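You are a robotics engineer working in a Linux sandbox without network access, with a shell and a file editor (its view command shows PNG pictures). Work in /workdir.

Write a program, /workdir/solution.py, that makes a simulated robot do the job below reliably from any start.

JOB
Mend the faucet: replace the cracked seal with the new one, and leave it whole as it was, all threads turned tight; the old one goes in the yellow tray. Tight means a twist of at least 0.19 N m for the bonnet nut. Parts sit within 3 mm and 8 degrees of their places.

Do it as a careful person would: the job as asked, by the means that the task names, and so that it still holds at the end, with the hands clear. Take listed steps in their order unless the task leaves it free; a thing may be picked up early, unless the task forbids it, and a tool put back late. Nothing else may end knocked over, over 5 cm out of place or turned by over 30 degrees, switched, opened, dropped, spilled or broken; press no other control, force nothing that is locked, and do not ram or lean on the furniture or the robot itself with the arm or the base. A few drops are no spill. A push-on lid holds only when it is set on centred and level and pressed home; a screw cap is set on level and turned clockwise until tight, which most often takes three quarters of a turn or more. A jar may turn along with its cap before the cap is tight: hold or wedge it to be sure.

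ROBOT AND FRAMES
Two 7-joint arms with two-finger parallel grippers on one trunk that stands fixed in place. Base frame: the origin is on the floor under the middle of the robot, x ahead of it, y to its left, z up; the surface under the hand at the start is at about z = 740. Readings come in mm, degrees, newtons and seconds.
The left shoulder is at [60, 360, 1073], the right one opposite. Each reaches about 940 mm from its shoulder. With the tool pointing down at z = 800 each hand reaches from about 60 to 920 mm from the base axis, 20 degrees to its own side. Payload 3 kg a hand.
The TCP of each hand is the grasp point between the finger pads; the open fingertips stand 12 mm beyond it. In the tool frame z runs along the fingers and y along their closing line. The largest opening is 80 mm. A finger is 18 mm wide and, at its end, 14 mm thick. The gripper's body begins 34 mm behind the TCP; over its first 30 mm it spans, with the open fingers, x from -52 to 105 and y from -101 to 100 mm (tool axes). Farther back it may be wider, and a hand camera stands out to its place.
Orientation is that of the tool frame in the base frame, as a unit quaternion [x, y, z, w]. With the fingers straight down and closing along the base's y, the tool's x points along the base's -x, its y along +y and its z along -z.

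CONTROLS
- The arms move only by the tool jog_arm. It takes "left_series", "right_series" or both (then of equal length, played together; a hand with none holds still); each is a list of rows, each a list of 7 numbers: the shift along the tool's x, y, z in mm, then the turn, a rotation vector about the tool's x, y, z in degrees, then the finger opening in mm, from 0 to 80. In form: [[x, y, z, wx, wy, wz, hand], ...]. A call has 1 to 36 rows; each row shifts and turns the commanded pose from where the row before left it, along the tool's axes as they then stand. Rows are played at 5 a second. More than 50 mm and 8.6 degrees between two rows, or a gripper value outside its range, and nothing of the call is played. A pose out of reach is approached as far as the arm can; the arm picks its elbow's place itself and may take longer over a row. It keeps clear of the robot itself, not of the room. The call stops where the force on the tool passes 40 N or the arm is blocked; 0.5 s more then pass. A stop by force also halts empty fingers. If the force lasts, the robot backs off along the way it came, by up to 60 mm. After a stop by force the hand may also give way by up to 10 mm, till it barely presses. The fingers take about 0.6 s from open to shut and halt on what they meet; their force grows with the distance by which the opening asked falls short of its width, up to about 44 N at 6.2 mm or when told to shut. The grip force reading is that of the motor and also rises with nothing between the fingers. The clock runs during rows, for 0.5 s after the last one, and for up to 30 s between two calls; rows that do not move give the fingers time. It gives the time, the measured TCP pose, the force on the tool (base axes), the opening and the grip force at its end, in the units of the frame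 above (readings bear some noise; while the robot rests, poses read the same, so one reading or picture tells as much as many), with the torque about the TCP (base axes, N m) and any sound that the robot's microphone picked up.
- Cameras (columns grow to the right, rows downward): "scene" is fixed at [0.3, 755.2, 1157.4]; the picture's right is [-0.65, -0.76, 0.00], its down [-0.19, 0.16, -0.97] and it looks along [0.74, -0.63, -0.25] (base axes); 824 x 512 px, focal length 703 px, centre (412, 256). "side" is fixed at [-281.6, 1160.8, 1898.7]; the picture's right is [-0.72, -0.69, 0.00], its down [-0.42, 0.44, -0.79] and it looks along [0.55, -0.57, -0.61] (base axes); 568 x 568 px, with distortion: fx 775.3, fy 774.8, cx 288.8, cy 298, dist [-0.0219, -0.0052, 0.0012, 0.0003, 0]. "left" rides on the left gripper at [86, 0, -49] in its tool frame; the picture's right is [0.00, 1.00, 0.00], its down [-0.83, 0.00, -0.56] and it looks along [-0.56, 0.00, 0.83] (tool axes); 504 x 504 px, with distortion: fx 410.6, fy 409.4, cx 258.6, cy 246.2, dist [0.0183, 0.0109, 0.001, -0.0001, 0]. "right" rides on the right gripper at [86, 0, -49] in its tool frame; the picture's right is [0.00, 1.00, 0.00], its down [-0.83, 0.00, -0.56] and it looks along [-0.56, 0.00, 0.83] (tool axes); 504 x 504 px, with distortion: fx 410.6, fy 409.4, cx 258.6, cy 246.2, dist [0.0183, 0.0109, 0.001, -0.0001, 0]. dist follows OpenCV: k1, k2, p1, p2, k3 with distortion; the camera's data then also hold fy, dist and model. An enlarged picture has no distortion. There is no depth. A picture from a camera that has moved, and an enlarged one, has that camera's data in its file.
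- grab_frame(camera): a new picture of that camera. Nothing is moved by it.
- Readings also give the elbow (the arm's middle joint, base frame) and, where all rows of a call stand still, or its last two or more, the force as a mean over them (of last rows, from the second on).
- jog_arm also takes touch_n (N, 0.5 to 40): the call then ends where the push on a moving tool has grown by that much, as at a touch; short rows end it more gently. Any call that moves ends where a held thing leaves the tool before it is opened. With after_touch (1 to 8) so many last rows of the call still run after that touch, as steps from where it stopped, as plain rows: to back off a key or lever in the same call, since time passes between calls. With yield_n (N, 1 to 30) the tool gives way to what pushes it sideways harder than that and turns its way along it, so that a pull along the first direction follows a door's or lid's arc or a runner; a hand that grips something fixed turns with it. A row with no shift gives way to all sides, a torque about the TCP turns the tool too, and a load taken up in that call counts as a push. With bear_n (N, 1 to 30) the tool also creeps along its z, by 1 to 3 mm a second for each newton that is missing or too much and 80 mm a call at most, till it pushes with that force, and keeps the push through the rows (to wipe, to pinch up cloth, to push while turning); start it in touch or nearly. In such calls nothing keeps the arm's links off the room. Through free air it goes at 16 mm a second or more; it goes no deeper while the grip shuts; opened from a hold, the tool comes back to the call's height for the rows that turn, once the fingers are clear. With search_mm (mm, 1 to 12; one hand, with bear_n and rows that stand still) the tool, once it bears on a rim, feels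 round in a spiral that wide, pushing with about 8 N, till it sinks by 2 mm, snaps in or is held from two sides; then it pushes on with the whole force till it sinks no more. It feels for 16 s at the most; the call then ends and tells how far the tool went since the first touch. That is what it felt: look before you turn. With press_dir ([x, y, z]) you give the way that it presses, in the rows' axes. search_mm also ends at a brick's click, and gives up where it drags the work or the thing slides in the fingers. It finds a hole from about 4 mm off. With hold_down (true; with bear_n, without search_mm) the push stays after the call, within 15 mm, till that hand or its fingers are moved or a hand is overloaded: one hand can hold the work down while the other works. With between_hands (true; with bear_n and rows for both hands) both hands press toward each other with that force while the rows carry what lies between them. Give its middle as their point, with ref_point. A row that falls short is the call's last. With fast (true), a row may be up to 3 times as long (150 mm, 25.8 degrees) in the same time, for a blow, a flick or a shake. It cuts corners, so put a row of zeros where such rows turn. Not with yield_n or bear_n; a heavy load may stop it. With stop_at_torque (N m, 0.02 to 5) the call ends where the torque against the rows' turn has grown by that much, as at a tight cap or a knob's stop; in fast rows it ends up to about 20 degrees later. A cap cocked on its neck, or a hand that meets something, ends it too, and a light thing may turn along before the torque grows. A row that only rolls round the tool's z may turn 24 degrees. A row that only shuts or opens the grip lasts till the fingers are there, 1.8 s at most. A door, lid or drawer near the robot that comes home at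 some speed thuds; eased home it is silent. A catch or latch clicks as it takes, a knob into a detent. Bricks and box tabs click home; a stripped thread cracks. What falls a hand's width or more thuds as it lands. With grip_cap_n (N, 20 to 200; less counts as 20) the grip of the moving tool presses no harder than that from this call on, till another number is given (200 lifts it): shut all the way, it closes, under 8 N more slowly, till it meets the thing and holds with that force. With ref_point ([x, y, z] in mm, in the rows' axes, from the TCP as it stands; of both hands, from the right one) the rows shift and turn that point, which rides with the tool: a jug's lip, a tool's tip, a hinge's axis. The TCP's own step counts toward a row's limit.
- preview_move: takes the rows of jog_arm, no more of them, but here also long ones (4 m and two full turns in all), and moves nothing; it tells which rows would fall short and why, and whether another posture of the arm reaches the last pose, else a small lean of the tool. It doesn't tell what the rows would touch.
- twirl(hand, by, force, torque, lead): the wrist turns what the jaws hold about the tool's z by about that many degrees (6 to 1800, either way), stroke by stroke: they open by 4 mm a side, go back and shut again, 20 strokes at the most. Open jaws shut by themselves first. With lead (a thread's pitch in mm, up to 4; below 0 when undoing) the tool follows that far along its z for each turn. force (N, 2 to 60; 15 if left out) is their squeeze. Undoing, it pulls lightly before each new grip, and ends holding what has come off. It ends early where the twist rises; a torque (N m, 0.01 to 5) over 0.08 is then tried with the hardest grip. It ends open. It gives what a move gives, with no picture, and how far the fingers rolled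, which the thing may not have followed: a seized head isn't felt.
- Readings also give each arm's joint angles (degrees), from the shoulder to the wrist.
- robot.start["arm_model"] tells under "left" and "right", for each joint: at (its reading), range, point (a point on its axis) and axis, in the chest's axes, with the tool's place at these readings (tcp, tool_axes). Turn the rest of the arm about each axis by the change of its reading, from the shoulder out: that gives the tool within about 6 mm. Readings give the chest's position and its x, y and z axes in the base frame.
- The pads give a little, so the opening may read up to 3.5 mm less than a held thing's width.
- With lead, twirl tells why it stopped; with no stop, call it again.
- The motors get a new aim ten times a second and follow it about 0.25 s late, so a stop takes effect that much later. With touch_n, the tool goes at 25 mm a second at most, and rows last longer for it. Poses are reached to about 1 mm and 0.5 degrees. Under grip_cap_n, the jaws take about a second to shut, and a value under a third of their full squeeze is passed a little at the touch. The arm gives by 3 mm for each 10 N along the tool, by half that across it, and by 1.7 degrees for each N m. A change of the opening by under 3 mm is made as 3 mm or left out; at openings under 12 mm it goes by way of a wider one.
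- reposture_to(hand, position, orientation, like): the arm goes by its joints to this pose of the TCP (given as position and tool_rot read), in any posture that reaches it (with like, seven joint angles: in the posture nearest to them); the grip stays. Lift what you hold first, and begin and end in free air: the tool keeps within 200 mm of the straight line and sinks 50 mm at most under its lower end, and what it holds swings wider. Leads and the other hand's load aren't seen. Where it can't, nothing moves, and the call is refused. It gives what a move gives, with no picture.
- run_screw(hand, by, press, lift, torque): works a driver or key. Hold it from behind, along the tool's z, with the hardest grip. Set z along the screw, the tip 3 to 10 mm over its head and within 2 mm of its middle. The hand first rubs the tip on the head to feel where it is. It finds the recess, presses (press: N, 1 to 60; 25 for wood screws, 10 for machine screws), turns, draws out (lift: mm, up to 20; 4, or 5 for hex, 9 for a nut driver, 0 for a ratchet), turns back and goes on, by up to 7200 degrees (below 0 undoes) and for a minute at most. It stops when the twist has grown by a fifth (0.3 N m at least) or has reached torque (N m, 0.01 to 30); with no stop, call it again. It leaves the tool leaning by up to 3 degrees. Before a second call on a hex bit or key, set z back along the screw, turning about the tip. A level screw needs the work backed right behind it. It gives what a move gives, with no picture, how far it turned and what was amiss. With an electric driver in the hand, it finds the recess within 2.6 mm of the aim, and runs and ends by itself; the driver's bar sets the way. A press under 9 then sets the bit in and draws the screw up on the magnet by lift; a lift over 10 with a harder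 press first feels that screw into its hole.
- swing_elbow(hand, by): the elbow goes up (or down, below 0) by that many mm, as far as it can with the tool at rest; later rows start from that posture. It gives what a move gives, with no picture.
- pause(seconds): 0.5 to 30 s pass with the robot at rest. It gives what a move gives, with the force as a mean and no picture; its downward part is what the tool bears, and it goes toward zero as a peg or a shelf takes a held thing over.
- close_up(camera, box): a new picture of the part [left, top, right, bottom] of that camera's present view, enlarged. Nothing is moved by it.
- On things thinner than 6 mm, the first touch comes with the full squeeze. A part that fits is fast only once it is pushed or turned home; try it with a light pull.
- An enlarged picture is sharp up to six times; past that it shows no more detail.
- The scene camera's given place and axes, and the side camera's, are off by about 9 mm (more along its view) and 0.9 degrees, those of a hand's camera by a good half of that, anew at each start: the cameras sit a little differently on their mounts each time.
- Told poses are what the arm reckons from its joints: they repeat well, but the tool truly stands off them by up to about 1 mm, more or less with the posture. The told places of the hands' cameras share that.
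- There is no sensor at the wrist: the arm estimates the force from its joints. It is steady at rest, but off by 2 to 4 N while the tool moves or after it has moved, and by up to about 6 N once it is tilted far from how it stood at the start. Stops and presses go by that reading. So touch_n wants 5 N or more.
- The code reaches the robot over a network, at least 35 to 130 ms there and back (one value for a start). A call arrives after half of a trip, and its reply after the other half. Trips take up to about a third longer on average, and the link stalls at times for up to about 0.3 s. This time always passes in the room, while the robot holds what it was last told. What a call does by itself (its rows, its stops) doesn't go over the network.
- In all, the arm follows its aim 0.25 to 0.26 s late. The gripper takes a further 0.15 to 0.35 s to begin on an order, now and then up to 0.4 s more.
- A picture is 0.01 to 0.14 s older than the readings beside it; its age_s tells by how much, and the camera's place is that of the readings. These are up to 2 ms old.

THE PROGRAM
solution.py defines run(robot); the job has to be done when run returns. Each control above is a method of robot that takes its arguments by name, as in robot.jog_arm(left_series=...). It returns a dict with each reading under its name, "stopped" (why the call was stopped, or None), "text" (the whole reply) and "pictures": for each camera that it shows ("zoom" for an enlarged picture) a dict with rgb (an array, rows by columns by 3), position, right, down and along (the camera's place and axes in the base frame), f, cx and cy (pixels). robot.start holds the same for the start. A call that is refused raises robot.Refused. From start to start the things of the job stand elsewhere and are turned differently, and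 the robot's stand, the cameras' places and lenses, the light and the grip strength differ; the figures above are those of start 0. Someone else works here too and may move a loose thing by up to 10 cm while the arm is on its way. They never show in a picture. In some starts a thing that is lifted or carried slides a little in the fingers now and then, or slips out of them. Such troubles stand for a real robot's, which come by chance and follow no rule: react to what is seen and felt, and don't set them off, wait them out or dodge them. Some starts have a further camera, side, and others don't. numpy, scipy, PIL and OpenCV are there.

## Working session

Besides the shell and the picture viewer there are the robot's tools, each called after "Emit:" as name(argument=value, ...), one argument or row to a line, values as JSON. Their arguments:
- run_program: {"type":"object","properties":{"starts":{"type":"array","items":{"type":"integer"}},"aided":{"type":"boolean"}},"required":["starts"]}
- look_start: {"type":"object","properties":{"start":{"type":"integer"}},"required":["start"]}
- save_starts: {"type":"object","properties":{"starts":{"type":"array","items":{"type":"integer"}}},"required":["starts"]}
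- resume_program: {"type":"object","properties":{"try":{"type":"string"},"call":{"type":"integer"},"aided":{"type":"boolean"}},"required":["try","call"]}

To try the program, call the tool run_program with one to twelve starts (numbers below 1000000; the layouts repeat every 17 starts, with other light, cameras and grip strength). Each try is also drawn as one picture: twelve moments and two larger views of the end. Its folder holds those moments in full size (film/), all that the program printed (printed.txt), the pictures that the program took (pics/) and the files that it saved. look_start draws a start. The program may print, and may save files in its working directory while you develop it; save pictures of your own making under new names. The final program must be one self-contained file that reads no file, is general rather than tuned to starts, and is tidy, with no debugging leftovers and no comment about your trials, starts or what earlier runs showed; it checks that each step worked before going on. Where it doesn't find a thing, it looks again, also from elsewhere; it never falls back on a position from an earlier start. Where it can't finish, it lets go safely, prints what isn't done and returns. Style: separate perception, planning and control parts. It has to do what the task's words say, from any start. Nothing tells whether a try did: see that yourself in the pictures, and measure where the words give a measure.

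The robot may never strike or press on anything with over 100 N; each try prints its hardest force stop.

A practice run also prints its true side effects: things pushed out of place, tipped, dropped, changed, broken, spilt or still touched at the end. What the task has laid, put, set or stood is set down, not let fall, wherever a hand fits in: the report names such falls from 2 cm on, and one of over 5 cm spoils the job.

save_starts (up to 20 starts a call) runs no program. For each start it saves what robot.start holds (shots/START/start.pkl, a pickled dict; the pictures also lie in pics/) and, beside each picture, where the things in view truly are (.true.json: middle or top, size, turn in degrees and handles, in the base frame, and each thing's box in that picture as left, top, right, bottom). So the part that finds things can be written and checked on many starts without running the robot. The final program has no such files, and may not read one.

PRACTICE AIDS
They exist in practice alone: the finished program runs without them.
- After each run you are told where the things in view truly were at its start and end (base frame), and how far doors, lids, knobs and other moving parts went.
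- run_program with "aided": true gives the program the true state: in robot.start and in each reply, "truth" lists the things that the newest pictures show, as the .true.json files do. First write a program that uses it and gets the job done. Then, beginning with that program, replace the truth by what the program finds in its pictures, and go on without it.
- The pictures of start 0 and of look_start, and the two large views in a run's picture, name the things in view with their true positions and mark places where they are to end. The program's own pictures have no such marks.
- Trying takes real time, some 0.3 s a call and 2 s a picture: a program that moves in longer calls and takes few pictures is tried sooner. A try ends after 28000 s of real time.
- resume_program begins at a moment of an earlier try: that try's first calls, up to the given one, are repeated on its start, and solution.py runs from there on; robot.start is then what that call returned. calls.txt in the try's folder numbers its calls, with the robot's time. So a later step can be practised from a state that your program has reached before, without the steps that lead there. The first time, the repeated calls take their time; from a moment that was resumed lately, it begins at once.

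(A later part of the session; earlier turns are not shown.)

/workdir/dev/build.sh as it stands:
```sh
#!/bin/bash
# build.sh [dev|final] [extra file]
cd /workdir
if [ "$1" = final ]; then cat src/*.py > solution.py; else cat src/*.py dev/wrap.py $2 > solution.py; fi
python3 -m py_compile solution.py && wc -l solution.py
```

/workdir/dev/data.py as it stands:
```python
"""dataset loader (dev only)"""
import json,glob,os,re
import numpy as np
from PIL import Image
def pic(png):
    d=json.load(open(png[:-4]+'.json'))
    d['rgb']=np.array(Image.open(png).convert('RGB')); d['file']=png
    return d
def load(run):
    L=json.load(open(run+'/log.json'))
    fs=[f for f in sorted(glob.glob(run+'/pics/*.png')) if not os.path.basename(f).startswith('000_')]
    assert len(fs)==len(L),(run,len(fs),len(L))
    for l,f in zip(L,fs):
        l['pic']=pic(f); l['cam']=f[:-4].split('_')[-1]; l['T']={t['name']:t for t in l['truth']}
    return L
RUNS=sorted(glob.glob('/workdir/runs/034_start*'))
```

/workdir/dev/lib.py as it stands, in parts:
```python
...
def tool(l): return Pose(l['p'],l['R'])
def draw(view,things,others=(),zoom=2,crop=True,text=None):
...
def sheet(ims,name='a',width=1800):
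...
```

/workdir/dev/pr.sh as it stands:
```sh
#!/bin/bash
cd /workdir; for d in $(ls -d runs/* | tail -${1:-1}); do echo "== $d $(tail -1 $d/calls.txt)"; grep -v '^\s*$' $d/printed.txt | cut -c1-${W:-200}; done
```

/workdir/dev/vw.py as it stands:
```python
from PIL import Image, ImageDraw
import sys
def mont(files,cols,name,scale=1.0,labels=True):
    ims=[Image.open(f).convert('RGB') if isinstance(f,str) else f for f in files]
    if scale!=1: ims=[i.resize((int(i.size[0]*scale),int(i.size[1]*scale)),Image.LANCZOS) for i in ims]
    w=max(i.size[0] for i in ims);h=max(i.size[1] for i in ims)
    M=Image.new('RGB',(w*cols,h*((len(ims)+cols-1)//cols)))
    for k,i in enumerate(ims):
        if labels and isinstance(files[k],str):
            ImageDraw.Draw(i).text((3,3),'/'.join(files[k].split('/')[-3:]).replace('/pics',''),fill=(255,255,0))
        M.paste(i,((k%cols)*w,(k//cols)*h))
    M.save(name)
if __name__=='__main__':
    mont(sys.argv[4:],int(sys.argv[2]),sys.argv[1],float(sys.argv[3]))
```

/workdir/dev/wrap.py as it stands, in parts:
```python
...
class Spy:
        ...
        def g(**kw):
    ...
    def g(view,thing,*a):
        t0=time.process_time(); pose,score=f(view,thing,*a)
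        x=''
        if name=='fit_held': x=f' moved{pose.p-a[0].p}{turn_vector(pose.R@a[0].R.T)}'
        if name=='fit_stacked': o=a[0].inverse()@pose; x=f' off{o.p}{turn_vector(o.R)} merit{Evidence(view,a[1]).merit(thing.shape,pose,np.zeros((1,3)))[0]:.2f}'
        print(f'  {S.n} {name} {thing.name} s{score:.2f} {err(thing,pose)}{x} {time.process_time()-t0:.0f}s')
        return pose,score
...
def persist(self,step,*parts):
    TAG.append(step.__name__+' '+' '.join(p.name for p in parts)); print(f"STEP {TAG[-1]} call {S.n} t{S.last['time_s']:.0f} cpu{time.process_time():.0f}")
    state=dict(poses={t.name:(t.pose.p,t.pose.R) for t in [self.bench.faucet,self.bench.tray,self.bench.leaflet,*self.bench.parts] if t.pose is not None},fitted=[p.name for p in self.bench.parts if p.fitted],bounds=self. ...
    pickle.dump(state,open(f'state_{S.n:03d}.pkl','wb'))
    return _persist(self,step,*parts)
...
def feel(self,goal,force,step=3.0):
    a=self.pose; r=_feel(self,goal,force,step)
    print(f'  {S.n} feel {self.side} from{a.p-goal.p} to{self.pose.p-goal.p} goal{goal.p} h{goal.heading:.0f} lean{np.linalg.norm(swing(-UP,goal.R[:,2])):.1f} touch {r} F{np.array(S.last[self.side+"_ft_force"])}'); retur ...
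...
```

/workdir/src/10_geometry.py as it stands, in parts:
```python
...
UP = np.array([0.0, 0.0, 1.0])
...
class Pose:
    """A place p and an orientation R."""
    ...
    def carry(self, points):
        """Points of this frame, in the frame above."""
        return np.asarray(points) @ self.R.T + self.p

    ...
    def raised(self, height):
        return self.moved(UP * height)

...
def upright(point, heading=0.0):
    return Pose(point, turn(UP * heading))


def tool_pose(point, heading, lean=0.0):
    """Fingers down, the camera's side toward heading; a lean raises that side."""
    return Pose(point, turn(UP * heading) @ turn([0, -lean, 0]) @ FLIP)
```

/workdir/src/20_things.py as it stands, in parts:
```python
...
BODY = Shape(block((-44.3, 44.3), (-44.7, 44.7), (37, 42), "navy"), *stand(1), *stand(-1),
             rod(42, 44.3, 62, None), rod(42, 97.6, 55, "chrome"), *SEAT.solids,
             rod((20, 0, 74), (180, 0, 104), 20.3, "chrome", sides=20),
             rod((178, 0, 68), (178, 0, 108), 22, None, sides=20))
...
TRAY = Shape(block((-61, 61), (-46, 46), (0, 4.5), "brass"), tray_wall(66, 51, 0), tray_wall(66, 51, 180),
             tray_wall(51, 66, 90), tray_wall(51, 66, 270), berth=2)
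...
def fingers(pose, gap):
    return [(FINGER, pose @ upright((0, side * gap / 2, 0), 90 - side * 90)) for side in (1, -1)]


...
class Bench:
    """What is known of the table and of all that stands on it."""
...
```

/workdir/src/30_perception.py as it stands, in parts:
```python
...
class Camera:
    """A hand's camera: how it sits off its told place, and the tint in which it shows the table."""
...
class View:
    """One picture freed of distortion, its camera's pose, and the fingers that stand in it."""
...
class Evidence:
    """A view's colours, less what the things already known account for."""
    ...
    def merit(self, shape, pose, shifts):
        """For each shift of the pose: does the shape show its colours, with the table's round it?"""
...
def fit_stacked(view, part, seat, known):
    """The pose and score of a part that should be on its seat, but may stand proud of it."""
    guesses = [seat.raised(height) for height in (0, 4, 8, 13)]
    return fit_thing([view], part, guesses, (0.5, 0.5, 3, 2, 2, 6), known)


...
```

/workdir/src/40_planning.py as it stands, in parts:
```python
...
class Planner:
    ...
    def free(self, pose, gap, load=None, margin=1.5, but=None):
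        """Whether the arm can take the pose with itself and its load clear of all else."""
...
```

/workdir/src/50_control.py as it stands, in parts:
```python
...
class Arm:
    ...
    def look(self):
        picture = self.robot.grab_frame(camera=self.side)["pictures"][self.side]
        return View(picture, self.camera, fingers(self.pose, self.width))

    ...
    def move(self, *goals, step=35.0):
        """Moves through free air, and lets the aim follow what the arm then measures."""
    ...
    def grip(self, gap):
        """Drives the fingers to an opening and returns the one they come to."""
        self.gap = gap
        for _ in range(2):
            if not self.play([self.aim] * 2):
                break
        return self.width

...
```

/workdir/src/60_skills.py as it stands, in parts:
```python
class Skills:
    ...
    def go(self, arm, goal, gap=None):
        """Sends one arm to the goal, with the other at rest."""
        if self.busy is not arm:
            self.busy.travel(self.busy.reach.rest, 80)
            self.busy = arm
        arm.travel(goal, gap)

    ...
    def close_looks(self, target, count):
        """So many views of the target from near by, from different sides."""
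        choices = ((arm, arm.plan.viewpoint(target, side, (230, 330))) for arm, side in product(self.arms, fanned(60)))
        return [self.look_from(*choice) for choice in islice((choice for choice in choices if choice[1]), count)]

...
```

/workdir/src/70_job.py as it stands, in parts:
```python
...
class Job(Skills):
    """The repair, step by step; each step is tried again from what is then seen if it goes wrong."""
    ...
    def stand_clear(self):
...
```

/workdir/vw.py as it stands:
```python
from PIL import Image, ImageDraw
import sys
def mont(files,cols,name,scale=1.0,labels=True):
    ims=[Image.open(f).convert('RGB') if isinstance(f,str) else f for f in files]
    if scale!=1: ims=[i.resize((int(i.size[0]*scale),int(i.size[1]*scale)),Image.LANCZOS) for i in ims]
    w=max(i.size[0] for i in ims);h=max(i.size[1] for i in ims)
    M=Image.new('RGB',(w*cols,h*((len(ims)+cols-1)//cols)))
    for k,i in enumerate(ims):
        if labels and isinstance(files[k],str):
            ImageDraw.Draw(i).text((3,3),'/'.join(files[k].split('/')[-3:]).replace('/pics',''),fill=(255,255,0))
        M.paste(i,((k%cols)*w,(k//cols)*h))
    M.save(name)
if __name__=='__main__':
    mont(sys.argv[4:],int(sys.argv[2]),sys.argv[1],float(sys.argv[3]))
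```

```bash
cd /workdir; W=220 dev/pr.sh 2
```

```text
== runs/038_start2 311 1106.0 s jog_arm
STEP survey  call 0 t0 cpu1
  8 identify faucet s0.58 at[713.  112.9 744. ] h89.4 t0.7 6s
  8 identify leaflet s0.39 at[908.8 416.4 740.3] h164.4 t0.3 4s
  18 calibrate n7 [2.4 0.6 9.4] [-0.5  0.2  0.1] F[720.2 118.4 740. ] 90.0 s0.64
  25 calibrate n4 [ 5.  -0.5 10.5] [-0.5  0.6  0.2] F[720.9 119.4 740. ] 90.0 s0.57
  25 identify leaflet s0.38 at[914.9 421.  740.3] h164.3 t0.6 4s
  25 identify tray s0.63 at[ 756.6 -103.1  740.4] h8.4 t0.0 6s
  25 identify new seal s0.80 at[646.1 -21.4 741.9] h35.1 t0.0 ERR[ 0.1 -1.4  2.5] yaw-1 tilt0 13s
STEP take_off handle call 25 t63 cpu53
  28 fit_stacked handle s0.82 at[720.1 118.2 919.7] h90.0 t3.9 ERR[ 0.1 -1.6 -0.9] yaw0 tilt4 off[ 0.2  0.2 -0.7][ 0.1 -0.1  0. ] merit0.21 0s
  30 feel left from[-0.2  0.5 34.9] to[ 0.2  0.4 -0.2] goal[720.1 119.2 934.6] h90 lean0.0 touch False F[ 0.1  0.6 -0.2]
  33 fit_held handle s0.86 at[720.7 118.3 936.8] h90.2 t4.4 ERR[ 0.4 -1.4 -1. ] yaw0 tilt4 moved[ 0.7 -0.1  0.7][-0.5 -0.8 -0.2] 0s
  36 fit_held handle s0.86 at[540.1 114.3 764.8] h89.9 t0.1 ERR[ 0.2 -0.5 -0.3] yaw-0 tilt0 moved[0.1 0.3 0.3][0.1 0.1 0. ] 0s
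   stopped 38 jog_arm stopped in row 9 (left hand): the force on the tool changed by as much as was asked; the commanded pose now li
  38 feel left from[-0.6  0.1 15.4] to[-0.1 -0.1  4.2] goal[539.6 114.  749.2] h90 lean4.4 touch True F[-1.3 -0.6 -0.2]
  41 track handle s0.49 at[539.8 114.1 739.4] h89.8 t0.2 ERR[-0.1  0.1  0.4] yaw-0 tilt0 0s
STEP take_off sleeve call 41 t121 cpu56
  43 fit_stacked sleeve s0.83 at[720.2 118.5 837.3] h90.4 t0.1 ERR[ 0.2 -1.5 -1.5] yaw0 tilt0 off[ 0.1  0.  -0.7][-0.   0.1  0.4] merit0.26 1s
  45 feel left from[-0.1  0.4 34.8] to[-0.3  0.6 -0.7] goal[720.2 118.5 912.8] h90 lean0.0 touch False F[-0.3 -0.3  0.4]
   heard 47 ['heard: pop']
  48 fit_held sleeve s0.79 at[720.5 117.7 854. ] h90.7 t0.2 ERR[ 0.5 -2.1 -0.8] yaw-0 tilt0 moved[ 0.3 -0.1  0.5][-0.2 -0.   0.4] 0s
  51 fit_held sleeve s0.76 at[567.9 330.1 765.6] h91.0 t0.1 ERR[ 0.  -1.  -0.3] yaw0 tilt0 moved[-0.5 -0.2  0.9][-0.1 -0.1  0.1] 0s
   stopped 53 jog_arm stopped in row 8 (left hand): the force on the tool changed by as much as was asked; the commanded pose now li
  53 feel left from[ 0.2  0.1 15.3] to[-0.   0.7  5.2] goal[570.  330.5 808.5] h90 lean0.4 touch True F[ 0.4 -0.5 -0.4]
  56 track sleeve s0.51 at[570.4 330.7 739.6] h88.7 t0.1 ERR[ 0.4 -1.3 -0.2] yaw-0 tilt0 0s
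STEP take_off nut call 56 t149 cpu59
  58 fit_stacked nut s0.82 at[720.  118.1 843.9] h75.0 t0.2 ERR[-0.1 -1.9  0.4] yaw15 tilt0 off[-0.3  0.3 -0.1][ -0.1  -0.1 -15. ] merit0.47 1s
  60 feel left from[-0.4  0.3 34.9] to[0.1 0.1 0.2] goal[719.8 118.1 902.9] h105 lean0.0 touch False F[ 0.3 -0.3  0.2]
Trying again: the nut does not come off
  66 fit_stacked nut s0.82 at[720.5 118.5 849.9] h79.9 t0.1 ERR[ 0.5 -1.5 -0.6] yaw15 tilt0 off[ 0.1 -0.3  5.9][ -0.1  -0.  -10.1] merit0.44 1s
  68 fit_stacked nut s0.59 at[720.4 118.5 849.6] h84.5 t0.2 ERR[ 0.3 -1.6 -0.9] yaw-11 tilt0 off[ 0.1 -0.2  5.6][-0.1 -0.1 -5.5] merit0.41 1s
  70 feel left from[ 0.1  0.3 34.4] to[ 0.2  0.4 -0.8] goal[720.3 118.3 908.6] h84 lean0.0 touch False F[ 0.  -1.3 -0.9]
   stopped 71 twirl the grip shut on nothing
   stopped 72 twirl the jaws are shut, and hold nothing
   stopped 73 twirl the jaws are shut, and hold nothing
   stopped 74 twirl the jaws are shut, and hold nothing
Trying again: the nut does not come off
  77 fit_stacked nut s0.81 at[720.4 118.2 849.8] h92.6 t0.2 ERR[ 0.3 -1.9  0.3] yaw-14 tilt0 off[-0.2 -0.2  5.8][-0.2 -0.1  2.6] merit0.49 1s
  79 feel left from[ 0.2 -0.1 35.1] to[ 0.6 -0.4 -0.7] goal[720.2 118.1 908.8] h93 lean0.0 touch False F[-0.9 -1.   0.3]
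   stopped 80 twirl it has come off its thread and is still held
  83 fit_held nut s0.87 at[720.4 119.5 872. ] h-87.2 t0.4 ERR[ 0.6 -0.4  0.5] yaw15 tilt0 moved[ 0.2 -0.4  1.1][-0.1  0.4  0.4] 0s
  86 fit_held nut s0.83 at[419.9 238.  764.7] h-87.3 t0.3 ERR[0.1 0.  0.2] yaw15 tilt0 moved[0.2 0.  0. ][ 0.1 -0.  -0.3] 0s
   stopped 88 jog_arm stopped in row 8 (left hand): the force on the tool changed by as much as was asked; the commanded pose now li
  88 feel left from[-0.5  0.4 14.1] to[ 0.1 -0.1  4.8] goal[419.3 240.4 793. ] h-88 lean0.2 touch True F[0.5 0.3 0. ]
  91 track nut s0.73 at[420.2 239.5 739.6] h-87.3 t0.1 ERR[ 0.2  0.6 -0.9] yaw15 tilt0 1s
STEP take_off cartridge call 91 t543 cpu64
  93 fit_stacked cartridge s0.76 at[720.4 118.2 864.9] h91.9 t0.3 ERR[ 0.3 -1.9  0.4] yaw2 tilt0 off[-0.1 -0.1 -0.1][-0.1 -0.2  2. ] merit0.47 1s
  95 feel left from[ 0.1 -0.4 34.9] to[ 0.6 -0.4 -0. ] goal[720.3 118.1 902.9] h92 lean0.0 touch False F[-0.2 -0.9 -0.4]
  98 fit_held cartridge s0.82 at[720.2 118.8 881.1] h89.6 t0.4 ERR[ 0.5 -1.2  0.6] yaw-0 tilt1 moved[ 0.7  0.6 -0.3][-0.1  0.5 -2.3] 0s
  100 fit_held cartridge s0.77 at[509.  -29.9 764.8] h89.5 t0.2 ERR[ 0.1 -0.8  0.3] yaw-1 tilt0 moved[-0.4 -0.1  0.4][-0.1  0.1 -0.3] 0s
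   stopped 102 jog_arm stopped in row 9 (left hand): the force on the tool changed by as much as was asked; the commanded pose now li
  102 feel left from[ 0.3  0.  15.5] to[ 0.8 -0.2  5.1] goal[509.9 -31.  772.8] h92 lean0.3 touch True F[ 0.2 -0.1 -0.4]
  105 track cartridge s0.39 at[511.1 -30.4 740.2] h87.1 t0.3 ERR[-0.1 -1.5  0.7] yaw-3 tilt0 1s
STEP discard cracked seal call 105 t570 cpu68
  107 fit_stacked cracked seal s0.82 at[720.4 118.5 855.1] h90.4 t0.2 ERR[ 0.4 -1.5 -0.3] yaw0 tilt0 off[ 0.1 -0.2 -0.9][0.  0.2 0.4] merit0.67 1s
  109 feel left from[-0.8 -0.2 35.4] to[-0.3 -0.2 -0.1] goal[720.4 118.5 869.1] h90 lean0.0 touch False F[ 1.  -0.6 -1.9]
  112 fit_held cracked seal s0.80 at[720.4 118.  871.9] h89.8 t0.4 ERR[ 0.4 -2.  -0.5] yaw-0 tilt0 moved[ 0.2 -0.5  0.6][-0.1 -0.3 -0.6] 0s
  115 fit_held cracked seal s0.62 at[ 730.7 -106.2  774.4] h4.7 t14.6 ERR[-0.4 -1.3 -0.1] yaw-0 tilt15 moved[1.1 0.8 0.2][-0.5  0.   0.4] 0s
  115 track tray s0.17 at[ 754.4 -103.2  740.1] h8.7 t0.1 1s
Trying again: the tray is not where it was
  117 fit_held cracked seal s0.66 at[ 730.8 -106.1  774.6] h5.0 t14.7 ERR[-0.4 -1.2  0. ] yaw-0 tilt15 moved[-0.2  0.1  0.1][ 0.  -0.1  0.2] 0s
   stopped 119 jog_arm stopped in row 12 (left hand): the force on the tool changed by as much as was asked; the commanded pose now l
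  119 feel left from[ 0.1  0.  32.2] to[-0.1 -0.1  1.1] goal[419.9  59.7 752. ] h5 lean0.7 touch True F[-0.1 -1.1 -1.2]
  123 identify cracked seal s0.69 at[420.8  59.6 740. ] h4.8 t0.0 ERR[-0.2 -0.5  0.6] yaw1 tilt0 4s
  127 identify cracked seal s0.88 at[420.8  59.5 739.9] h4.5 t0.0 ERR[-0.2 -0.5  0.5] yaw0 tilt0 8s
  130 identify tray s0.64 at[ 757.8 -102.2  739.9] h8.8 t0.1 2s
  135 identify tray s0.42 at[ 755.5 -105.4  740.9] h8.1 t0.5 3s
  137 track cracked seal s0.75 at[420.7  59.7 739.9] h4.4 t0.1 ERR[-0.3 -0.3  0.5] yaw0 tilt0 1s
  139 track cracked seal s0.75 at[420.5  60.  739.8] h4.5 t0.1 ERR[-0.5  0.   0.4] yaw1 tilt0 1s
  141 feel left from[ 0.1  0.7 35. ] to[ 0.5  0.5 -0. ] goal[420.5  60.  753.8] h5 lean0.0 touch False F[ 0.2  0.2 -1.5]
  144 fit_held cracked seal s0.72 at[418.2  60.4 754.4] h4.8 t0.7 ERR[-1.8 -0.5 -1. ] yaw1 tilt0 moved[-1.6  0.5 -1.5][-0.2  0.6  0.3] 0s
  146 fit_held cracked seal s0.65 at[ 728.6 -109.3  773.4] h5.0 t14.0 ERR[-2.5 -1.4 -1.1] yaw0 tilt15 moved[-0.1  0.   0.5][-0.   0.1 -0.1] 0s
  146 track tray s0.14 at[ 754.1 -104.   740.6] h8.2 t0.5 1s
Trying again: the tray is not where it was
  148 fit_held cracked seal s0.53 at[ 726.9 -109.7  771.6] h5.0 t13.1 ERR[-4.1 -1.8 -3.9] yaw0 tilt15 moved[-2.1 -0.2 -2.4][-0.1  0.7  0.1] 0s
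  150 feel left from[-0.  -0.1 36.2] to[-0.3 -0.2  2.1] goal[424.1  59.7 752. ] h5 lean1.7 touch False F[-1.2 -3.1  2.6]
  154 identify cracked seal s0.68 at[424.1  59.3 740. ] h5.1 t0.0 ERR[ 0.1 -0.7  0.6] yaw0 tilt0 4s
  158 identify cracked seal s0.86 at[424.   59.3 740.2] h4.9 t0.1 ERR[-0.  -0.7  0.8] yaw-0 tilt0 8s
  161 identify tray s0.64 at[ 757.7 -102.5  739.9] h8.8 t0.1 2s
  166 identify tray s0.44 at[ 755.4 -104.4  741.2] h8.5 t0.4 3s
  168 track cracked seal s0.71 at[423.9  59.5 739.9] h5.0 t0.1 ERR[-0.  -0.5  0.5] yaw-0 tilt0 1s
  170 track cracked seal s0.75 at[423.6  59.5 739.8] h4.9 t0.1 ERR[-0.4 -0.5  0.4] yaw-0 tilt0 2s
  172 feel left from[ 0.3 -0.1 35.5] to[ 0.2  0.2 -0.1] goal[423.6  59.5 753.8] h5 lean0.0 touch False F[ 1.  -0.9 -1.9]
  175 fit_held cracked seal s0.78 at[421.9  59.5 755.1] h5.0 t0.7 ERR[-2.1 -0.5 -1.3] yaw-0 tilt0 moved[-1.9  0.1 -0.7][-0.1  0.6  0.1] 0s
  177 fit_held cracked seal s0.64 at[ 728.5 -109.   774. ] h4.5 t14.0 ERR[-1.7 -1.1 -1.6] yaw-0 tilt15 moved[ 0.1  0.1 -0.4][ 0.   0.3 -0.6] 0s
  177 track tray s0.15 at[ 755.6 -103.7  740.5] h8.3 t0.4 1s
Trying again: the tray is not where it was
  179 fit_held cracked seal s0.54 at[ 727.3 -109.   772.7] h5.8 t13.7 ERR[-2.8 -1.  -2.8] yaw1 tilt15 moved[-1.2 -0.1 -1.4][-0.5  0.3  1.1] 0s
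   stopped 181 jog_arm stopped in row 13 (left hand): the force on the tool changed by as much as was asked; the commanded pose now l
  181 feel left from[ 0.1  0.2 34.8] to[-0.3  0.1  1.7] goal[423.8  60.8 752. ] h5 lean1.3 touch True F[ 0.2 -0.1 -0.6]
  185 identify cracked seal s0.67 at[423.7  60.9 739.9] h5.3 t0.0 ERR[-0.3 -1.1  0.5] yaw0 tilt0 4s
  189 identify cracked seal s0.86 at[423.9  61.  740.2] h5.1 t0.1 ERR[-0.1 -1.   0.8] yaw0 tilt0 8s
  192 identify tray s0.65 at[ 758.  -102.3  739.9] h8.7 t0.1 2s
  197 identify tray s0.44 at[ 756.1 -104.2  740.8] h9.4 t0.3 3s
  199 track cracked seal s0.72 at[423.6  61.3 740. ] h5.1 t0.0 ERR[-0.4 -0.7  0.6] yaw0 tilt0 1s
  201 track cracked seal s0.72 at[423.5  61.3 739.8] h5.1 t0.1 ERR[-0.5 -0.7  0.4] yaw0 tilt0 1s
  203 feel left from[ 0.3 -0.1 34.5] to[ 0.4 -0.6 -0.4] goal[423.5  61.3 753.8] h5 lean0.0 touch False F[ 1.1  0.  -0.8]
  206 fit_held cracked seal s0.75 at[421.3  60.8 755.2] h4.9 t0.7 ERR[-2.7 -0.1 -1.2] yaw-0 tilt0 moved[-2.  -0.6 -0.8][-0.3  0.5 -0.1] 0s
  208 fit_held cracked seal s0.67 at[ 730.1 -108.7  774.3] h5.7 t14.2 ERR[-2.  -1.8 -1.3] yaw1 tilt15 moved[-0.  -0.  -0.3][-0.3  0.1  0.7] 0s
  208 track tray s0.16 at[ 755.1 -103.5  740.2] h9.1 t0.4 1s
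Trying again: the tray is not where it was
  210 fit_held cracked seal s0.55 at[ 728.4 -108.7  772.6] h5.2 t13.7 ERR[-3.6 -1.8 -2.9] yaw0 tilt15 moved[-1.7 -0.1 -1.6][-0.3  0.5 -0.5] 0s
   stopped 212 jog_arm stopped in row 12 (left hand): the force on the tool changed by as much as was asked; the commanded pose now l
  212 feel left from[-0.   0.2 32.7] to[0.6 0.7 1.3] goal[424.   60.6 752. ] h5 lean1.4 touch True F[ 0.1 -0.3 -1.1]
  216 identify cracked seal s0.67 at[423.8  60.8 739.9] h5.5 t0.1 ERR[-0.2 -0.2  0.5] yaw0 tilt0 4s
  220 identify cracked seal s0.82 at[423.8  60.8 740.2] h5.0 t0.0 ERR[-0.2 -0.2  0.8] yaw0 tilt0 8s
  223 identify tray s0.65 at[ 757.9 -102.4  739.9] h8.7 t0.1 2s
  228 identify tray s0.42 at[ 755.5 -103.1  739.8] h8.3 t0.3 3s
  230 track cracked seal s0.74 at[423.9  61.2 739.8] h5.1 t0.0 ERR[-0.1  0.2  0.4] yaw0 tilt0 1s
  232 track cracked seal s0.72 at[423.8  61.2 739.5] h5.3 t0.0 ERR[-0.2  0.2  0.1] yaw0 tilt0 1s
  234 feel left from[-0.  -0.3 35.4] to[-0.3 -0.8  0.1] goal[423.8  61.2 753.5] h5 lean0.0 touch False F[ 0.2 -0.4 -1.3]
  237 fit_held cracked seal s0.72 at[422.4  60.9 754.4] h5.8 t0.6 ERR[-1.5 -0.1 -2. ] yaw1 tilt0 moved[-2.1 -0.7 -1.4][-0.2  0.6  1. ] 0s
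Trying again: the arm fell short of its goal
  240 fit_held cracked seal s0.57 at[731.4 -80.1 817.5] h-48.2 t12.2 ERR[-2.2  1.7 -4. ] yaw-0 tilt14 moved[-1.1  1.8 -1.6][ 0.4  0.5 -0.6] 0s
   stopped 242 jog_arm stopped in row 13 (left hand): the force on the tool changed by as much as was asked; the commanded pose now l
  242 feel left from[ 0.   0.  33.3] to[ 0.9 -1.4  1.7] goal[422.   56.7 752. ] h-48 lean1.4 touch True F[-0.4 -1.1 -0.9]
  246 identify cracked seal s0.73 at[423.7  55.  739.9] h132.0 t0.0 ERR[0.7 0.  0.5] yaw0 tilt0 5s
  250 identify cracked seal s0.85 at[423.9  55.1 739.7] h131.8 t0.0 ERR[0.9 0.1 0.3] yaw-0 tilt0 9s
  252 track cracked seal s0.76 at[423.3  55.7 739.4] h131.8 t0.0 ERR[ 0.3  0.7 -0. ] yaw-0 tilt0 1s
  254 track cracked seal s0.81 at[423.6  55.1 739.4] h131.9 t0.1 ERR[0.6 0.1 0. ] yaw-0 tilt0 1s
  256 feel left from[-0.3  0.1 34.7] to[0.5 0.4 0.4] goal[423.6  55.1 753.4] h132 lean0.0 touch False F[-0.1 -0.4 -1.7]
  259 fit_held cracked seal s0.72 at[425.   55.1 754.3] h131.9 t0.7 ERR[ 1.9 -0.9 -1.1] yaw-0 tilt0 moved[ 1.8  0.  -0.7][-0.1 -0.6  0.1] 0s
Trying again: the arm fell short of its goal
  262 fit_held cracked seal s0.63 at[748.5 -87.1 790.9] h-48.9 t12.6 ERR[-3.1  2.7 -5.6] yaw0 tilt14 moved[-0.8  2.8 -3.2][0.8 1.2 0.1] 0s
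  264 feel left from[-0.2  0.2 36.7] to[-0.2 -1.1  9.9] goal[421.4  57.6 752. ] h-49 lean2.0 touch False F[ 0.4 -0.2 -1.3]
  268 identify cracked seal s0.73 at[423.9  55.6 739.8] h130.6 t0.0 ERR[-0.1 -0.4  0.4] yaw-0 tilt0 5s
  272 identify cracked seal s0.88 at[424.1  55.4 739.7] h130.9 t0.0 ERR[ 0.1 -0.6  0.3] yaw-0 tilt0 9s
  274 track cracked seal s0.77 at[424.   55.6 739.5] h130.8 t0.0 ERR[-0.  -0.4  0.1] yaw-0 tilt0 1s
  276 track cracked seal s0.77 at[424.   55.5 739.4] h130.8 t0.1 ERR[-0.  -0.5  0. ] yaw-0 tilt0 1s
  278 feel left from[-0.4  0.  35.3] to[ 0.1 -0.3  0.5] goal[424.   55.5 753.4] h131 lean0.0 touch False F[-0.4 -0.8 -1.1]
  281 fit_held cracked seal s0.68 at[424.4  54.8 754.2] h130.9 t0.8 ERR[ 1.3 -1.2 -1.2] yaw-0 tilt0 moved[ 1.1 -1.2 -0.8][-0.1 -0.7  0.1] 0s
Trying again: the arm fell short of its goal
  284 fit_held cracked seal s0.60 at[748. -89. 792.] h-49.2 t12.3 ERR[-2.5  1.9 -5.5] yaw-0 tilt14 moved[-0.8  2.  -2.5][ 0.7  1.  -0.2] 0s
  286 feel left from[-0.2 -0.3 33.8] to[ 0.4 -1.1  3. ] goal[421.   55.8 752. ] h-49 lean2.2 touch False F[-0.2  0.1 -1.3]
  290 identify cracked seal s0.69 at[423.3  53.5 739.9] h130.9 t0.0 ERR[ 0.3 -0.5  0.5] yaw-0 tilt0 4s
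  294 identify cracked seal s0.88 at[423.5  53.5 739.2] h131.2 t0.0 ERR[ 0.5 -0.5 -0.2] yaw0 tilt0 9s
  296 track cracked seal s0.80 at[423.4  53.7 739.2] h131.2 t0.1 ERR[ 0.4 -0.3 -0.2] yaw0 tilt0 1s
  298 track cracked seal s0.78 at[423.4  53.9 739.3] h131.1 t0.1 ERR[ 0.4 -0.1 -0.1] yaw0 tilt0 1s
  300 feel left from[-0.4 -0.  35. ] to[ 0.2 -0.2 -0.3] goal[423.4  53.9 753.4] h131 lean0.0 touch False F[-0.2  0.2 -2.5]
  303 fit_held cracked seal s0.73 at[424.   53.3 754.3] h131.4 t0.9 ERR[ 0.9 -1.7 -2.1] yaw0 tilt0 moved[ 0.8 -0.8 -0.9][-0.3 -0.8  0.3] 0s
Stopped: the arm fell short of its goal. Not done: lay the cracked seal in the tray, put on the new seal, put on the cartridge, put on the nut, put on the sleeve, put on the handle.
  306 fit_held cracked seal s0.61 at[747.9 -86.9 792.4] h-48.9 t13.2 ERR[-2.7  2.  -5.2] yaw0 tilt15 moved[-1.4  2.2 -2.7][ 0.3  1.1 -0.2] 0s
   stopped 308 jog_arm stopped in row 13 (left hand): the force on the tool changed by as much as was asked; the commanded pose now l
  308 feel left from[ 0.1  0.2 34.4] to[-0.5 -0.6  1.4] goal[422.2  57.4 752. ] h-49 lean2.0 touch True F[-0.3  0.1 -0.4]
END calls 311 t1106 cpu234 elbow-364.2
== runs/038_start3 91 339.2 s jog_arm
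STEP survey  call 0 t0 cpu1
  8 identify faucet s0.51 at[667.6  75.9 739.2] h89.7 t0.7 6s
  8 identify leaflet s0.47 at[815.7 473.6 740.2] h-166.3 t0.5 4s
  18 calibrate n7 [-3.3 -2.6 -3.2] [-0.4 -0.1 -0.7] F[669.2  70.8 740. ] 90.0 s0.66
  25 calibrate n4 [-0.9 -0.9  4.1] [ 0.1 -0.3 -0.6] F[669.4  70.3 740. ] 90.0 s0.61
  25 identify leaflet s0.47 at[817.3 472.7 740.1] h-165.2 t0.4 4s
  25 identify tray s0.59 at[807.7 -87.5 739.6] h27.9 t0.0 6s
  25 identify new seal s0.82 at[622.7 -59.4 739.5] h14.1 t0.0 ERR[-0.3  0.6  0.1] yaw0 tilt0 12s
STEP take_off handle call 25 t60 cpu51
  28 fit_stacked handle s0.81 at[669.2  70.2 920.6] h90.0 t3.8 ERR[-0.7  0.4  0.1] yaw-0 tilt4 off[-0.3 -0.1  0.1][ 0.1 -0.2  0. ] merit0.28 0s
  30 feel left from[-0.   0.  35.8] to[ 0.3 -0.5  0.2] goal[669.2  71.2 935.5] h90 lean0.0 touch False F[-0.6 -0.3  1.5]
  33 fit_held handle s0.82 at[669.1  70.5 937.1] h89.8 t4.3 ERR[-0.7  0.8 -0.7] yaw-0 tilt4 moved[ 0.  -0.   0.1][-0.6  0.1 -0.2] 0s
  36 fit_held handle s0.86 at[510.   78.6 764.7] h89.9 t0.2 ERR[-0.9  0.8 -0.5] yaw-0 tilt0 moved[-0.3 -0.3  0.1][-0.  0.  0.] 0s
   stopped 38 jog_arm stopped in row 9 (left hand): the force on the tool changed by as much as was asked; the commanded pose now li
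  38 feel left from[-0.4 -0.  15. ] to[ 0.4 -0.   4.5] goal[510.4  78.5 749.9] h90 lean4.1 touch True F[-0.1 -0.4 -0.9]
  41 track handle s0.63 at[510.6  79.2 739.5] h89.9 t0.2 ERR[-0.4  1.2  0.6] yaw-0 tilt0 0s
STEP take_off sleeve call 41 t116 cpu54
  43 fit_stacked sleeve s0.83 at[669.4  70.6 838. ] h90.2 t0.1 ERR[-0.6  0.6 -0.8] yaw0 tilt0 off[-0.2 -0.2  0. ][-0.   0.1  0.3] merit0.30 0s
  45 feel left from[-0.2 -0.2 35.3] to[-0.1 -0.5 -0.4] goal[669.4  70.7 913.5] h90 lean0.0 touch False F[-1.5  1.6  0. ]
   heard 47 ['heard: pop']
  48 fit_held sleeve s0.73 at[669.2  70.  854.4] h88.7 t0.1 ERR[-0.8  0.1 -0.4] yaw-0 tilt0 moved[-0.4 -0.4 -0.5][ 0.2  0.1 -1.5] 0s
  51 fit_held sleeve s0.77 at[540.4 293.7 763.8] h87.1 t0.1 ERR[-1.5 -0.2 -1. ] yaw0 tilt0 moved[-0.2 -0.1  0.2][ 0.  -0.  -1.6] 0s
   stopped 53 jog_arm stopped in row 9 (left hand): the force on the tool changed by as much as was asked; the commanded pose now li
  53 feel left from[ 0.2 -0.2 15.1] to[ 1.  -0.4  4.5] goal[540.4 295.4 810.4] h90 lean0.0 touch True F[1.7 0.3 0.4]
  56 track sleeve s0.65 at[540.7 295.1 739.6] h88.1 t0.1 ERR[-1.3  0.1 -0.2] yaw0 tilt0 0s
STEP take_off nut call 56 t143 cpu57
  58 fit_stacked nut s0.81 at[669.2  70.2 844.1] h74.9 t0.1 ERR[-0.7  0.1  0.6] yaw15 tilt0 off[-0.6 -0.1  0.1][  0.   -0.1 -15. ] merit0.52 1s
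  60 feel left from[-0.1  0.4 35.4] to[ 0.1 -0.2  0. ] goal[669.3  70.1 903.1] h105 lean0.0 touch False F[0.2 0.3 0.6]
   stopped 62 twirl it has come off its thread and is still held
  65 fit_held nut s0.84 at[668.9  71.5 871.6] h-84.4 t0.1 ERR[-1.   1.4  0.1] yaw15 tilt0 moved[-0.4  0.3 -0.6][ 0.1  0.1 -0. ] 0s
Trying again: the left hand has no free way to its goal
  68 fit_held nut s0.87 at[668.6  71.1 916.7] h-84.5 t0.2 ERR[-0.4  1.   0.2] yaw15 tilt0 moved[-0.2  0.1 -0.1][ 0.  -0.  -0.1] 0s
Trying again: the left hand has no free way to its goal
  71 fit_held nut s0.86 at[668.4  71.  961. ] h-84.4 t0.2 ERR[-0.5  0.9 -0.5] yaw15 tilt0 moved[ 0.3  0.1 -0. ][ 0. -0.  0.] 0s
Trying again: the left hand has no free way to its goal
  74 fit_held nut s0.86 at[ 668.4   71.7 1006.7] h-84.4 t0.2 ERR[-0.5  1.5  0.2] yaw15 tilt0 moved[-0.3 -0.1  0.2][0.1 0.  0. ] 0s
Trying again: the left hand has no free way to its goal
  77 fit_held nut s0.85 at[ 668.6   71.6 1050.8] h-84.4 t0.3 ERR[-1.3  1.5 -0.7] yaw15 tilt0 moved[-0.5  0.3 -0.5][ 0.  0. -0.] 0s
Trying again: the left hand has no free way to its goal
  80 fit_held nut s0.85 at[ 668.8   71.5 1095.9] h-84.4 t0.2 ERR[-1.1  1.3  0.4] yaw15 tilt0 moved[ 0.4 -0.   0.3][-0. -0. -0.] 0s
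Trying again: the left hand has no free way to its goal
  83 fit_held nut s0.86 at[ 668.7   71.5 1140.6] h-84.4 t0.2 ERR[-1.2  1.3  0.1] yaw15 tilt0 moved[-0.1 -0.2  0.2][-0. -0.  0.] 0s
Trying again: the left hand has no free way to its goal
  86 fit_held nut s0.86 at[ 669.3   71.9 1185.1] h-84.4 t0.2 ERR[-0.7  1.7 -0.4] yaw15 tilt0 moved[ 0.2 -0.1 -0.2][ 0.  0. -0.] 0s
Stopped: the left hand has no free way to its goal. Not done: take off the nut, take off the cartridge, lay the cracked seal in the tray, put on the new seal, put on the cartridge, put on the nut, put on the sleeve, put 
  89 fit_held nut s0.86 at[ 668.6   72.5 1229.6] h-84.3 t0.2 ERR[-0.4  1.4  0.1] yaw15 tilt0 moved[0.1 0.1 0. ][-0.  -0.  -0.1] 0s
END calls 91 t339 cpu68 elbow-360.1
```

```bash
cd /workdir; sed -n 58,84p runs/038_start2/calls.txt | tr '\n' ';'; cat > dev/t_l.py <<'E'
from lib import *
R='/workdir/runs/038_start2'
L=load(R)
st=pickle.load(open(R+'/state_105.pkl','rb'))
cam=Camera(); cam.mount=Pose(*st['cams']['left'][:2]); cam.cast=st['cams']['left'][2]
b=Bench()
def V(call):
    l=[l for l in L if l['call']==call][0]; return View(l['pic'],cam,fingers(tool(l),l['gap'])),l
ims=[]
v,l=V(115); ims.append(draw(v,[(TRAY,Pose(*st['poses']['tray']))],zoom=1,crop=False))
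for c,p,h in ((112,(720.4,118,871.9),89.8),(139,(420.5,60,739.8),4.5),(144,(418.2,60.4,754.4),4.8),(144,(419.8,59.9,755.9),4.8)):
    v,l=V(c); ims.append(draw(v,[(b.old_seal.shape,upright(p,h))],zoom=2,text=str(c)))
for c in (66,77): v,l=V(c); ims.append(draw(v,[],zoom=1,crop=False,text=str(c)))
sheet(ims)
E
cd dev; python3 t_l.py
```

```text
58 152.5 s grab_frame;59 154.7 s jog_arm;60 156.9 s jog_arm;61 232.3 s twirl;62 296.5 s twirl;63 365.1 s twirl;64 436.9 s twirl;65 439.9 s jog_arm;66 440.0 s grab_frame;67 442.3 s jog_arm;68 442.4 s grab_frame;69 443.9 s jog_arm;70 446.1 s jog_arm;71 501.3 s twirl;72 503.4 s twirl;73 505.5 s twirl;74 507.6 s twirl;75 508.8 s jog_arm;76 512.0 s jog_arm;77 512.1 s grab_frame;78 514.0 s jog_arm;79 516.4 s jog_arm;80 525.2 s twirl;81 526.2 s jog_arm;82 528.8 s jog_arm;83 528.9 s grab_frame;84 531.2 s jog_arm;
```

View /workdir/v/a.png

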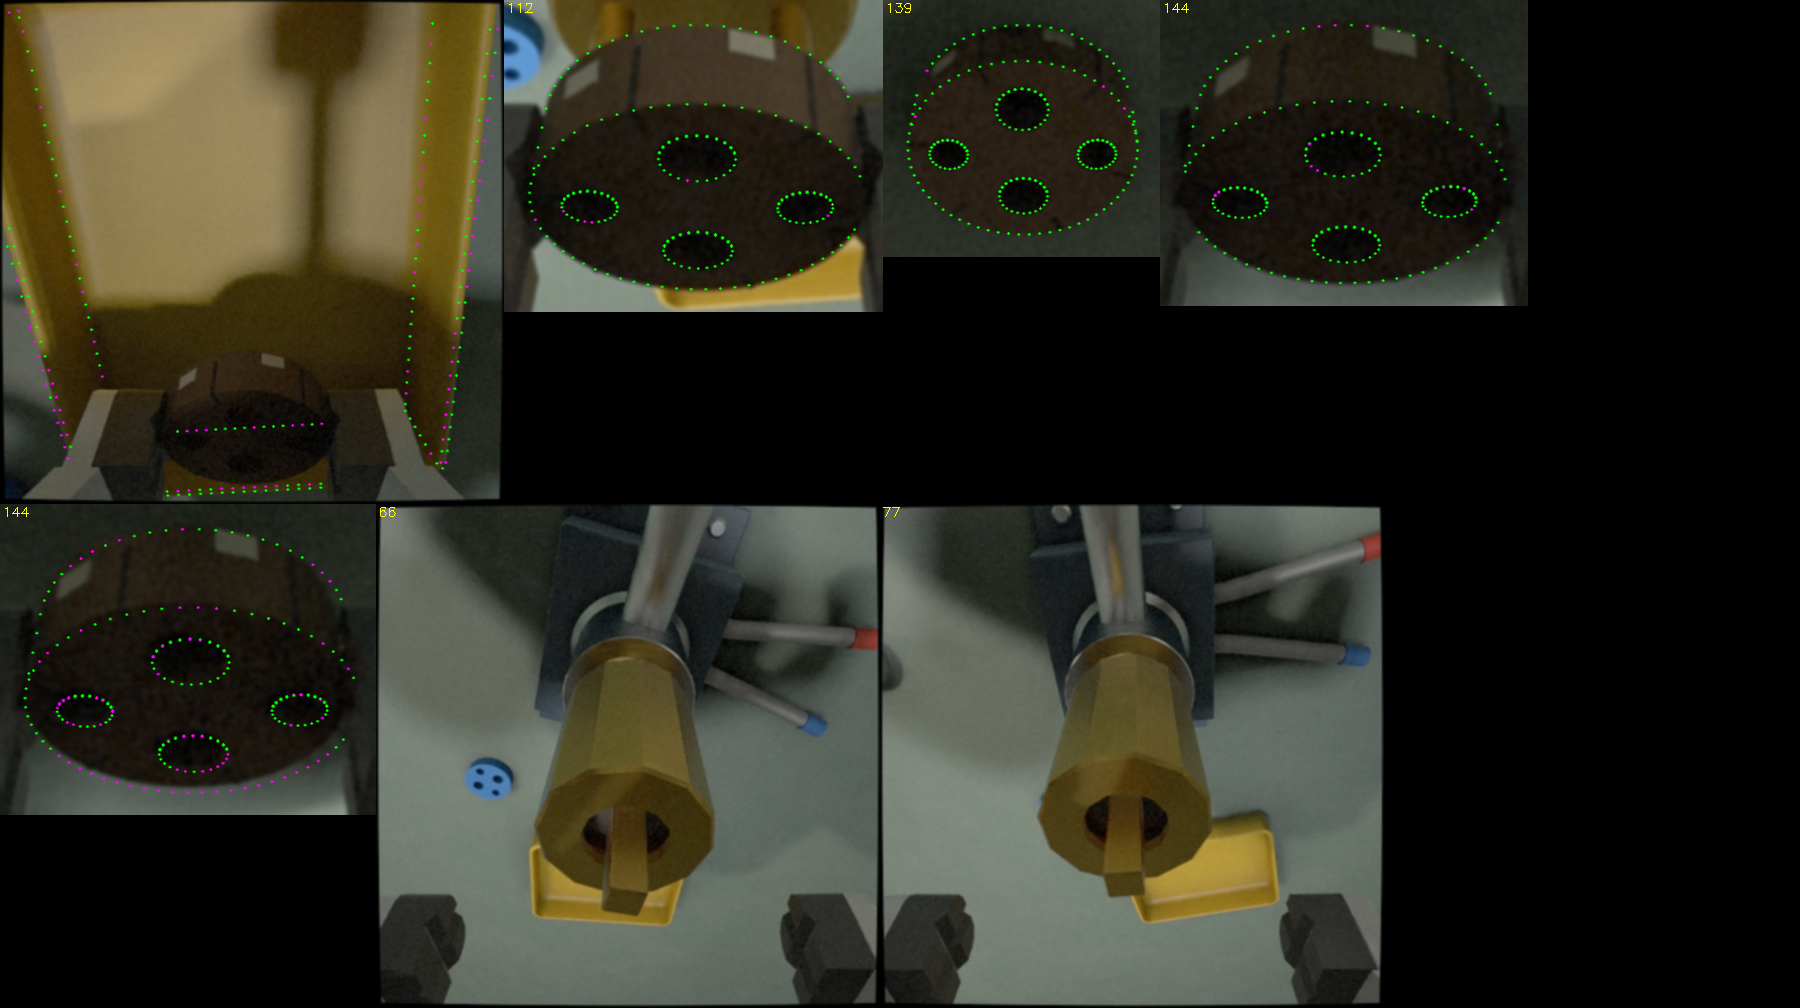

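```bash
cd /workdir; cat > dev/x_hose.py <<'E'

def _run(robot):
    job=Job(robot); b=job.bench; arm=job.left
    job.persist(job.survey)
    F=b.faucet.pose
    for side in (1,-1):
        p=F.carry((27*side,-113,0))
        goal=tool_pose(p+UP*13.5,0)
        job.go(arm,goal.raised(40),0); arm.grip(0)
        arm.feel(goal,6,step=1.5); arm.look()
        arm.move(goal.raised(40))
    job.stand_clear()
E
dev/build.sh dev dev/x_hose.py
cat > dev/t_s.py <<'E'
from lib import *
import sys
R=sys.argv[1]
L=load(R)
st=pickle.load(open(sorted(glob.glob(R+'/state_*'))[1],'rb'))
cam=Camera(); cam.mount=Pose(*st['cams']['left'][:2]); cam.cast=st['cams']['left'][2]
b=Bench(); b.faucet.pose=Pose(*st['poses']['faucet'])
order=[b.old_seal,b.cartridge,b.nut,b.sleeve,b.handle]
for call,top in zip(map(int,sys.argv[2:]),(4,3,2,1,0)):
    l=[l for l in L if l['call']==call][0]; v=View(l['pic'],cam,fingers(tool(l),l['gap']))
    out=[]
    for k in (top-1,top,top+1):
        if not 0<=k<5: continue
        known=[(BODY,b.faucet.pose)]+[(p.shape,b.faucet.pose@p.seat) for p in order[:k]]
        pose,s=fit_stacked(v,order[k],b.faucet.pose@order[k].seat,known)
        out.append(f"{order[k].name}{'*' if k==top else ''} s{s:.2f} m{Evidence(v,known).merit(order[k].shape,pose,np.zeros((1,3)))[0]:.2f}")
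    print(out)
E
cd dev; python3 t_s.py /workdir/runs/038_start2 28 43 58 93 107
```

```text
1456 solution.py
['sleeve s0.56 m0.09', 'handle* s0.82 m0.11']
['nut s0.38 m-0.56', 'sleeve* s0.83 m0.17', 'handle s0.27 m-0.13']
['cartridge s0.39 m-0.30', 'nut* s0.82 m0.41', 'sleeve s0.29 m-0.49']
['cracked seal s0.45 m-0.64', 'cartridge* s0.76 m0.47', 'nut s0.29 m-0.34']
['cracked seal* s0.82 m0.67', 'cartridge s0.33 m-0.38']
```

Emit:
run_program(
  starts=[1],
  aided=true,
)

```text
start 1: the program ran to its end; ended at 96 s after 26 calls; force stops 0; side effects: none; picture: runs/039_start1/film.png
truly, at the start (base frame, mm): new seal middle [757.0, 20.0, 745.0], turned 62.0 degrees; faucet handle middle [670.0, 57.0, 936.0], turned -90.0 degrees; trim sleeve middle [670.0, 20.0, 879.0], turned -90.0 degrees; scrap top [599.0, -276.0, 744.0], turned 130.0 degrees; yellow tray middle [599.0, -276.0, 752.0], turned 130.0 degrees; faucet leaflet middle [906.0, 277.0, 873.0], turned -95.0 degrees
truly, at the end (base frame, mm): new seal middle [757.0, 20.0, 745.0], turned 62.0 degrees; faucet handle middle [670.0, 57.0, 936.0], turned -90.0 degrees; trim sleeve middle [670.0, 20.0, 879.0], turned -90.0 degrees; scrap top [599.0, -276.0, 744.0], turned 130.0 degrees
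```

```bash
cd /workdir; W=170 dev/pr.sh 1
```

```text
== runs/039_start1 26 96.0 s jog_arm
STEP survey  call 0 t0 cpu1
  8 identify faucet s0.55 at[670.2  20.1 738.5] h90.6 t0.2 5s
  8 identify leaflet s0.54 at[904.8 281.4 739.9] h176.8 t1.3 5s
  18 calibrate n7 [-1.  -3.5 -8. ] [-0.5  0.2  0.2] F[670.   19.5 740. ] 90.0 s0.66
  25 calibrate n4 [ 3.4 -1.5  3.5] [ 0.4 -0.1  0.3] F[670.9  19.1 740. ] 89.9 s0.64
  25 identify leaflet s0.53 at[910.4 283.  740. ] h176.5 t1.5 ERR[ 3.8  2.6 -0.6] yaw91 tilt0 5s
  25 identify tray s0.57 at[ 599.6 -276.8  739.9] h129.2 t0.0 4s
  25 identify new seal s0.83 at[758.5  18.9 741. ] h62.4 t0.0 ERR[ 1.5 -1.1  0.6] yaw0 tilt0 12s
Traceback (most recent call last):
  File "solution.py", line 1441, in run
    try: _run(S)
         ~~~~^^^
  File "solution.py", line 1453, in _run
    job.go(arm,goal.raised(40),0); arm.grip(0)
    ~~~~~~^^^^^^^^^^^^^^^^^^^^^^^
  File "solution.py", line 1025, in go
    arm.travel(goal, gap)
    ~~~~~~~~~~^^^^^^^^^^^
  File "solution.py", line 1004, in travel
    raise Trouble(f"the {self.side} hand has no free way to its goal")
<run_path>.Trouble: the left hand has no free way to its goal
END calls 26 t96 cpu58 elbow-359.1
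```

```bash
cd /workdir; cat > dev/x_hose.py <<'E'

def _run(robot):
    job=Job(robot); b=job.bench; arm=job.left
    job.persist(job.survey)
    F=b.faucet.pose
    for v in job.close_looks(b.new_seal.middle,2): pass
    for side in (1,):
        p=F.carry((28*side,-120,0))
        goal=next(g for g in (tool_pose(p+UP*15.5,h,l) for l in (0,15,25,35) for h in (0,20,-20,180,160,200)) if all(arm.plan.free(g.raised(k),0,margin=4) for k in (20,40,70)))
        job.go(arm,goal.raised(40),0); arm.grip(0)
        arm.feel(goal,6,step=1.5); arm.look()
        arm.move(goal.raised(40))
    job.stand_clear()
E
dev/build.sh dev dev/x_hose.py
```

```text
1457 solution.py
```

Emit:
run_program(
  starts=[1],
  aided=true,
)

```text
start 1: the program ran to its end; ended at 111 s after 30 calls; force stops 0; side effects: none; picture: runs/040_start1/film.png
truly, at the start (base frame, mm): new seal middle [757.0, 20.0, 745.0], turned 62.0 degrees; faucet handle middle [670.0, 57.0, 936.0], turned -90.0 degrees; trim sleeve middle [670.0, 20.0, 879.0], turned -90.0 degrees; scrap top [599.0, -276.0, 744.0], turned 130.0 degrees; yellow tray middle [599.0, -276.0, 752.0], turned 130.0 degrees; faucet leaflet middle [906.0, 277.0, 873.0], turned -95.0 degrees
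truly, at the end (base frame, mm): new seal middle [757.0, 20.0, 745.0], turned 62.0 degrees; faucet handle middle [670.0, 57.0, 936.0], turned -90.0 degrees; trim sleeve middle [670.0, 20.0, 879.0], turned -90.0 degrees; scrap top [599.0, -276.0, 744.0], turned 130.0 degrees; faucet leaflet middle [906.0, 277.0, 873.0], turned -95.0 degrees; yellow tray middle [599.0, -276.0, 752.0], turned 130.0 degrees
```

```bash
cd /workdir; W=170 dev/pr.sh 1 | tail -6; python3 vw.py v/a.png 3 1 $(ls runs/040_start1/pics/*.png | tail -3)
```

```text
    try: _run(S)
         ~~~~^^^
  File "solution.py", line 1453, in _run
    goal=next(g for g in (tool_pose(p+UP*15.5,h,l) for l in (0,15,25,35) for h in (0,20,-20,180,160,200)) if all(arm.plan.free(g.raised(k),0,margin=4) for k in (20,40,70)
StopIteration
END calls 30 t111 cpu60 elbow-359.0
```

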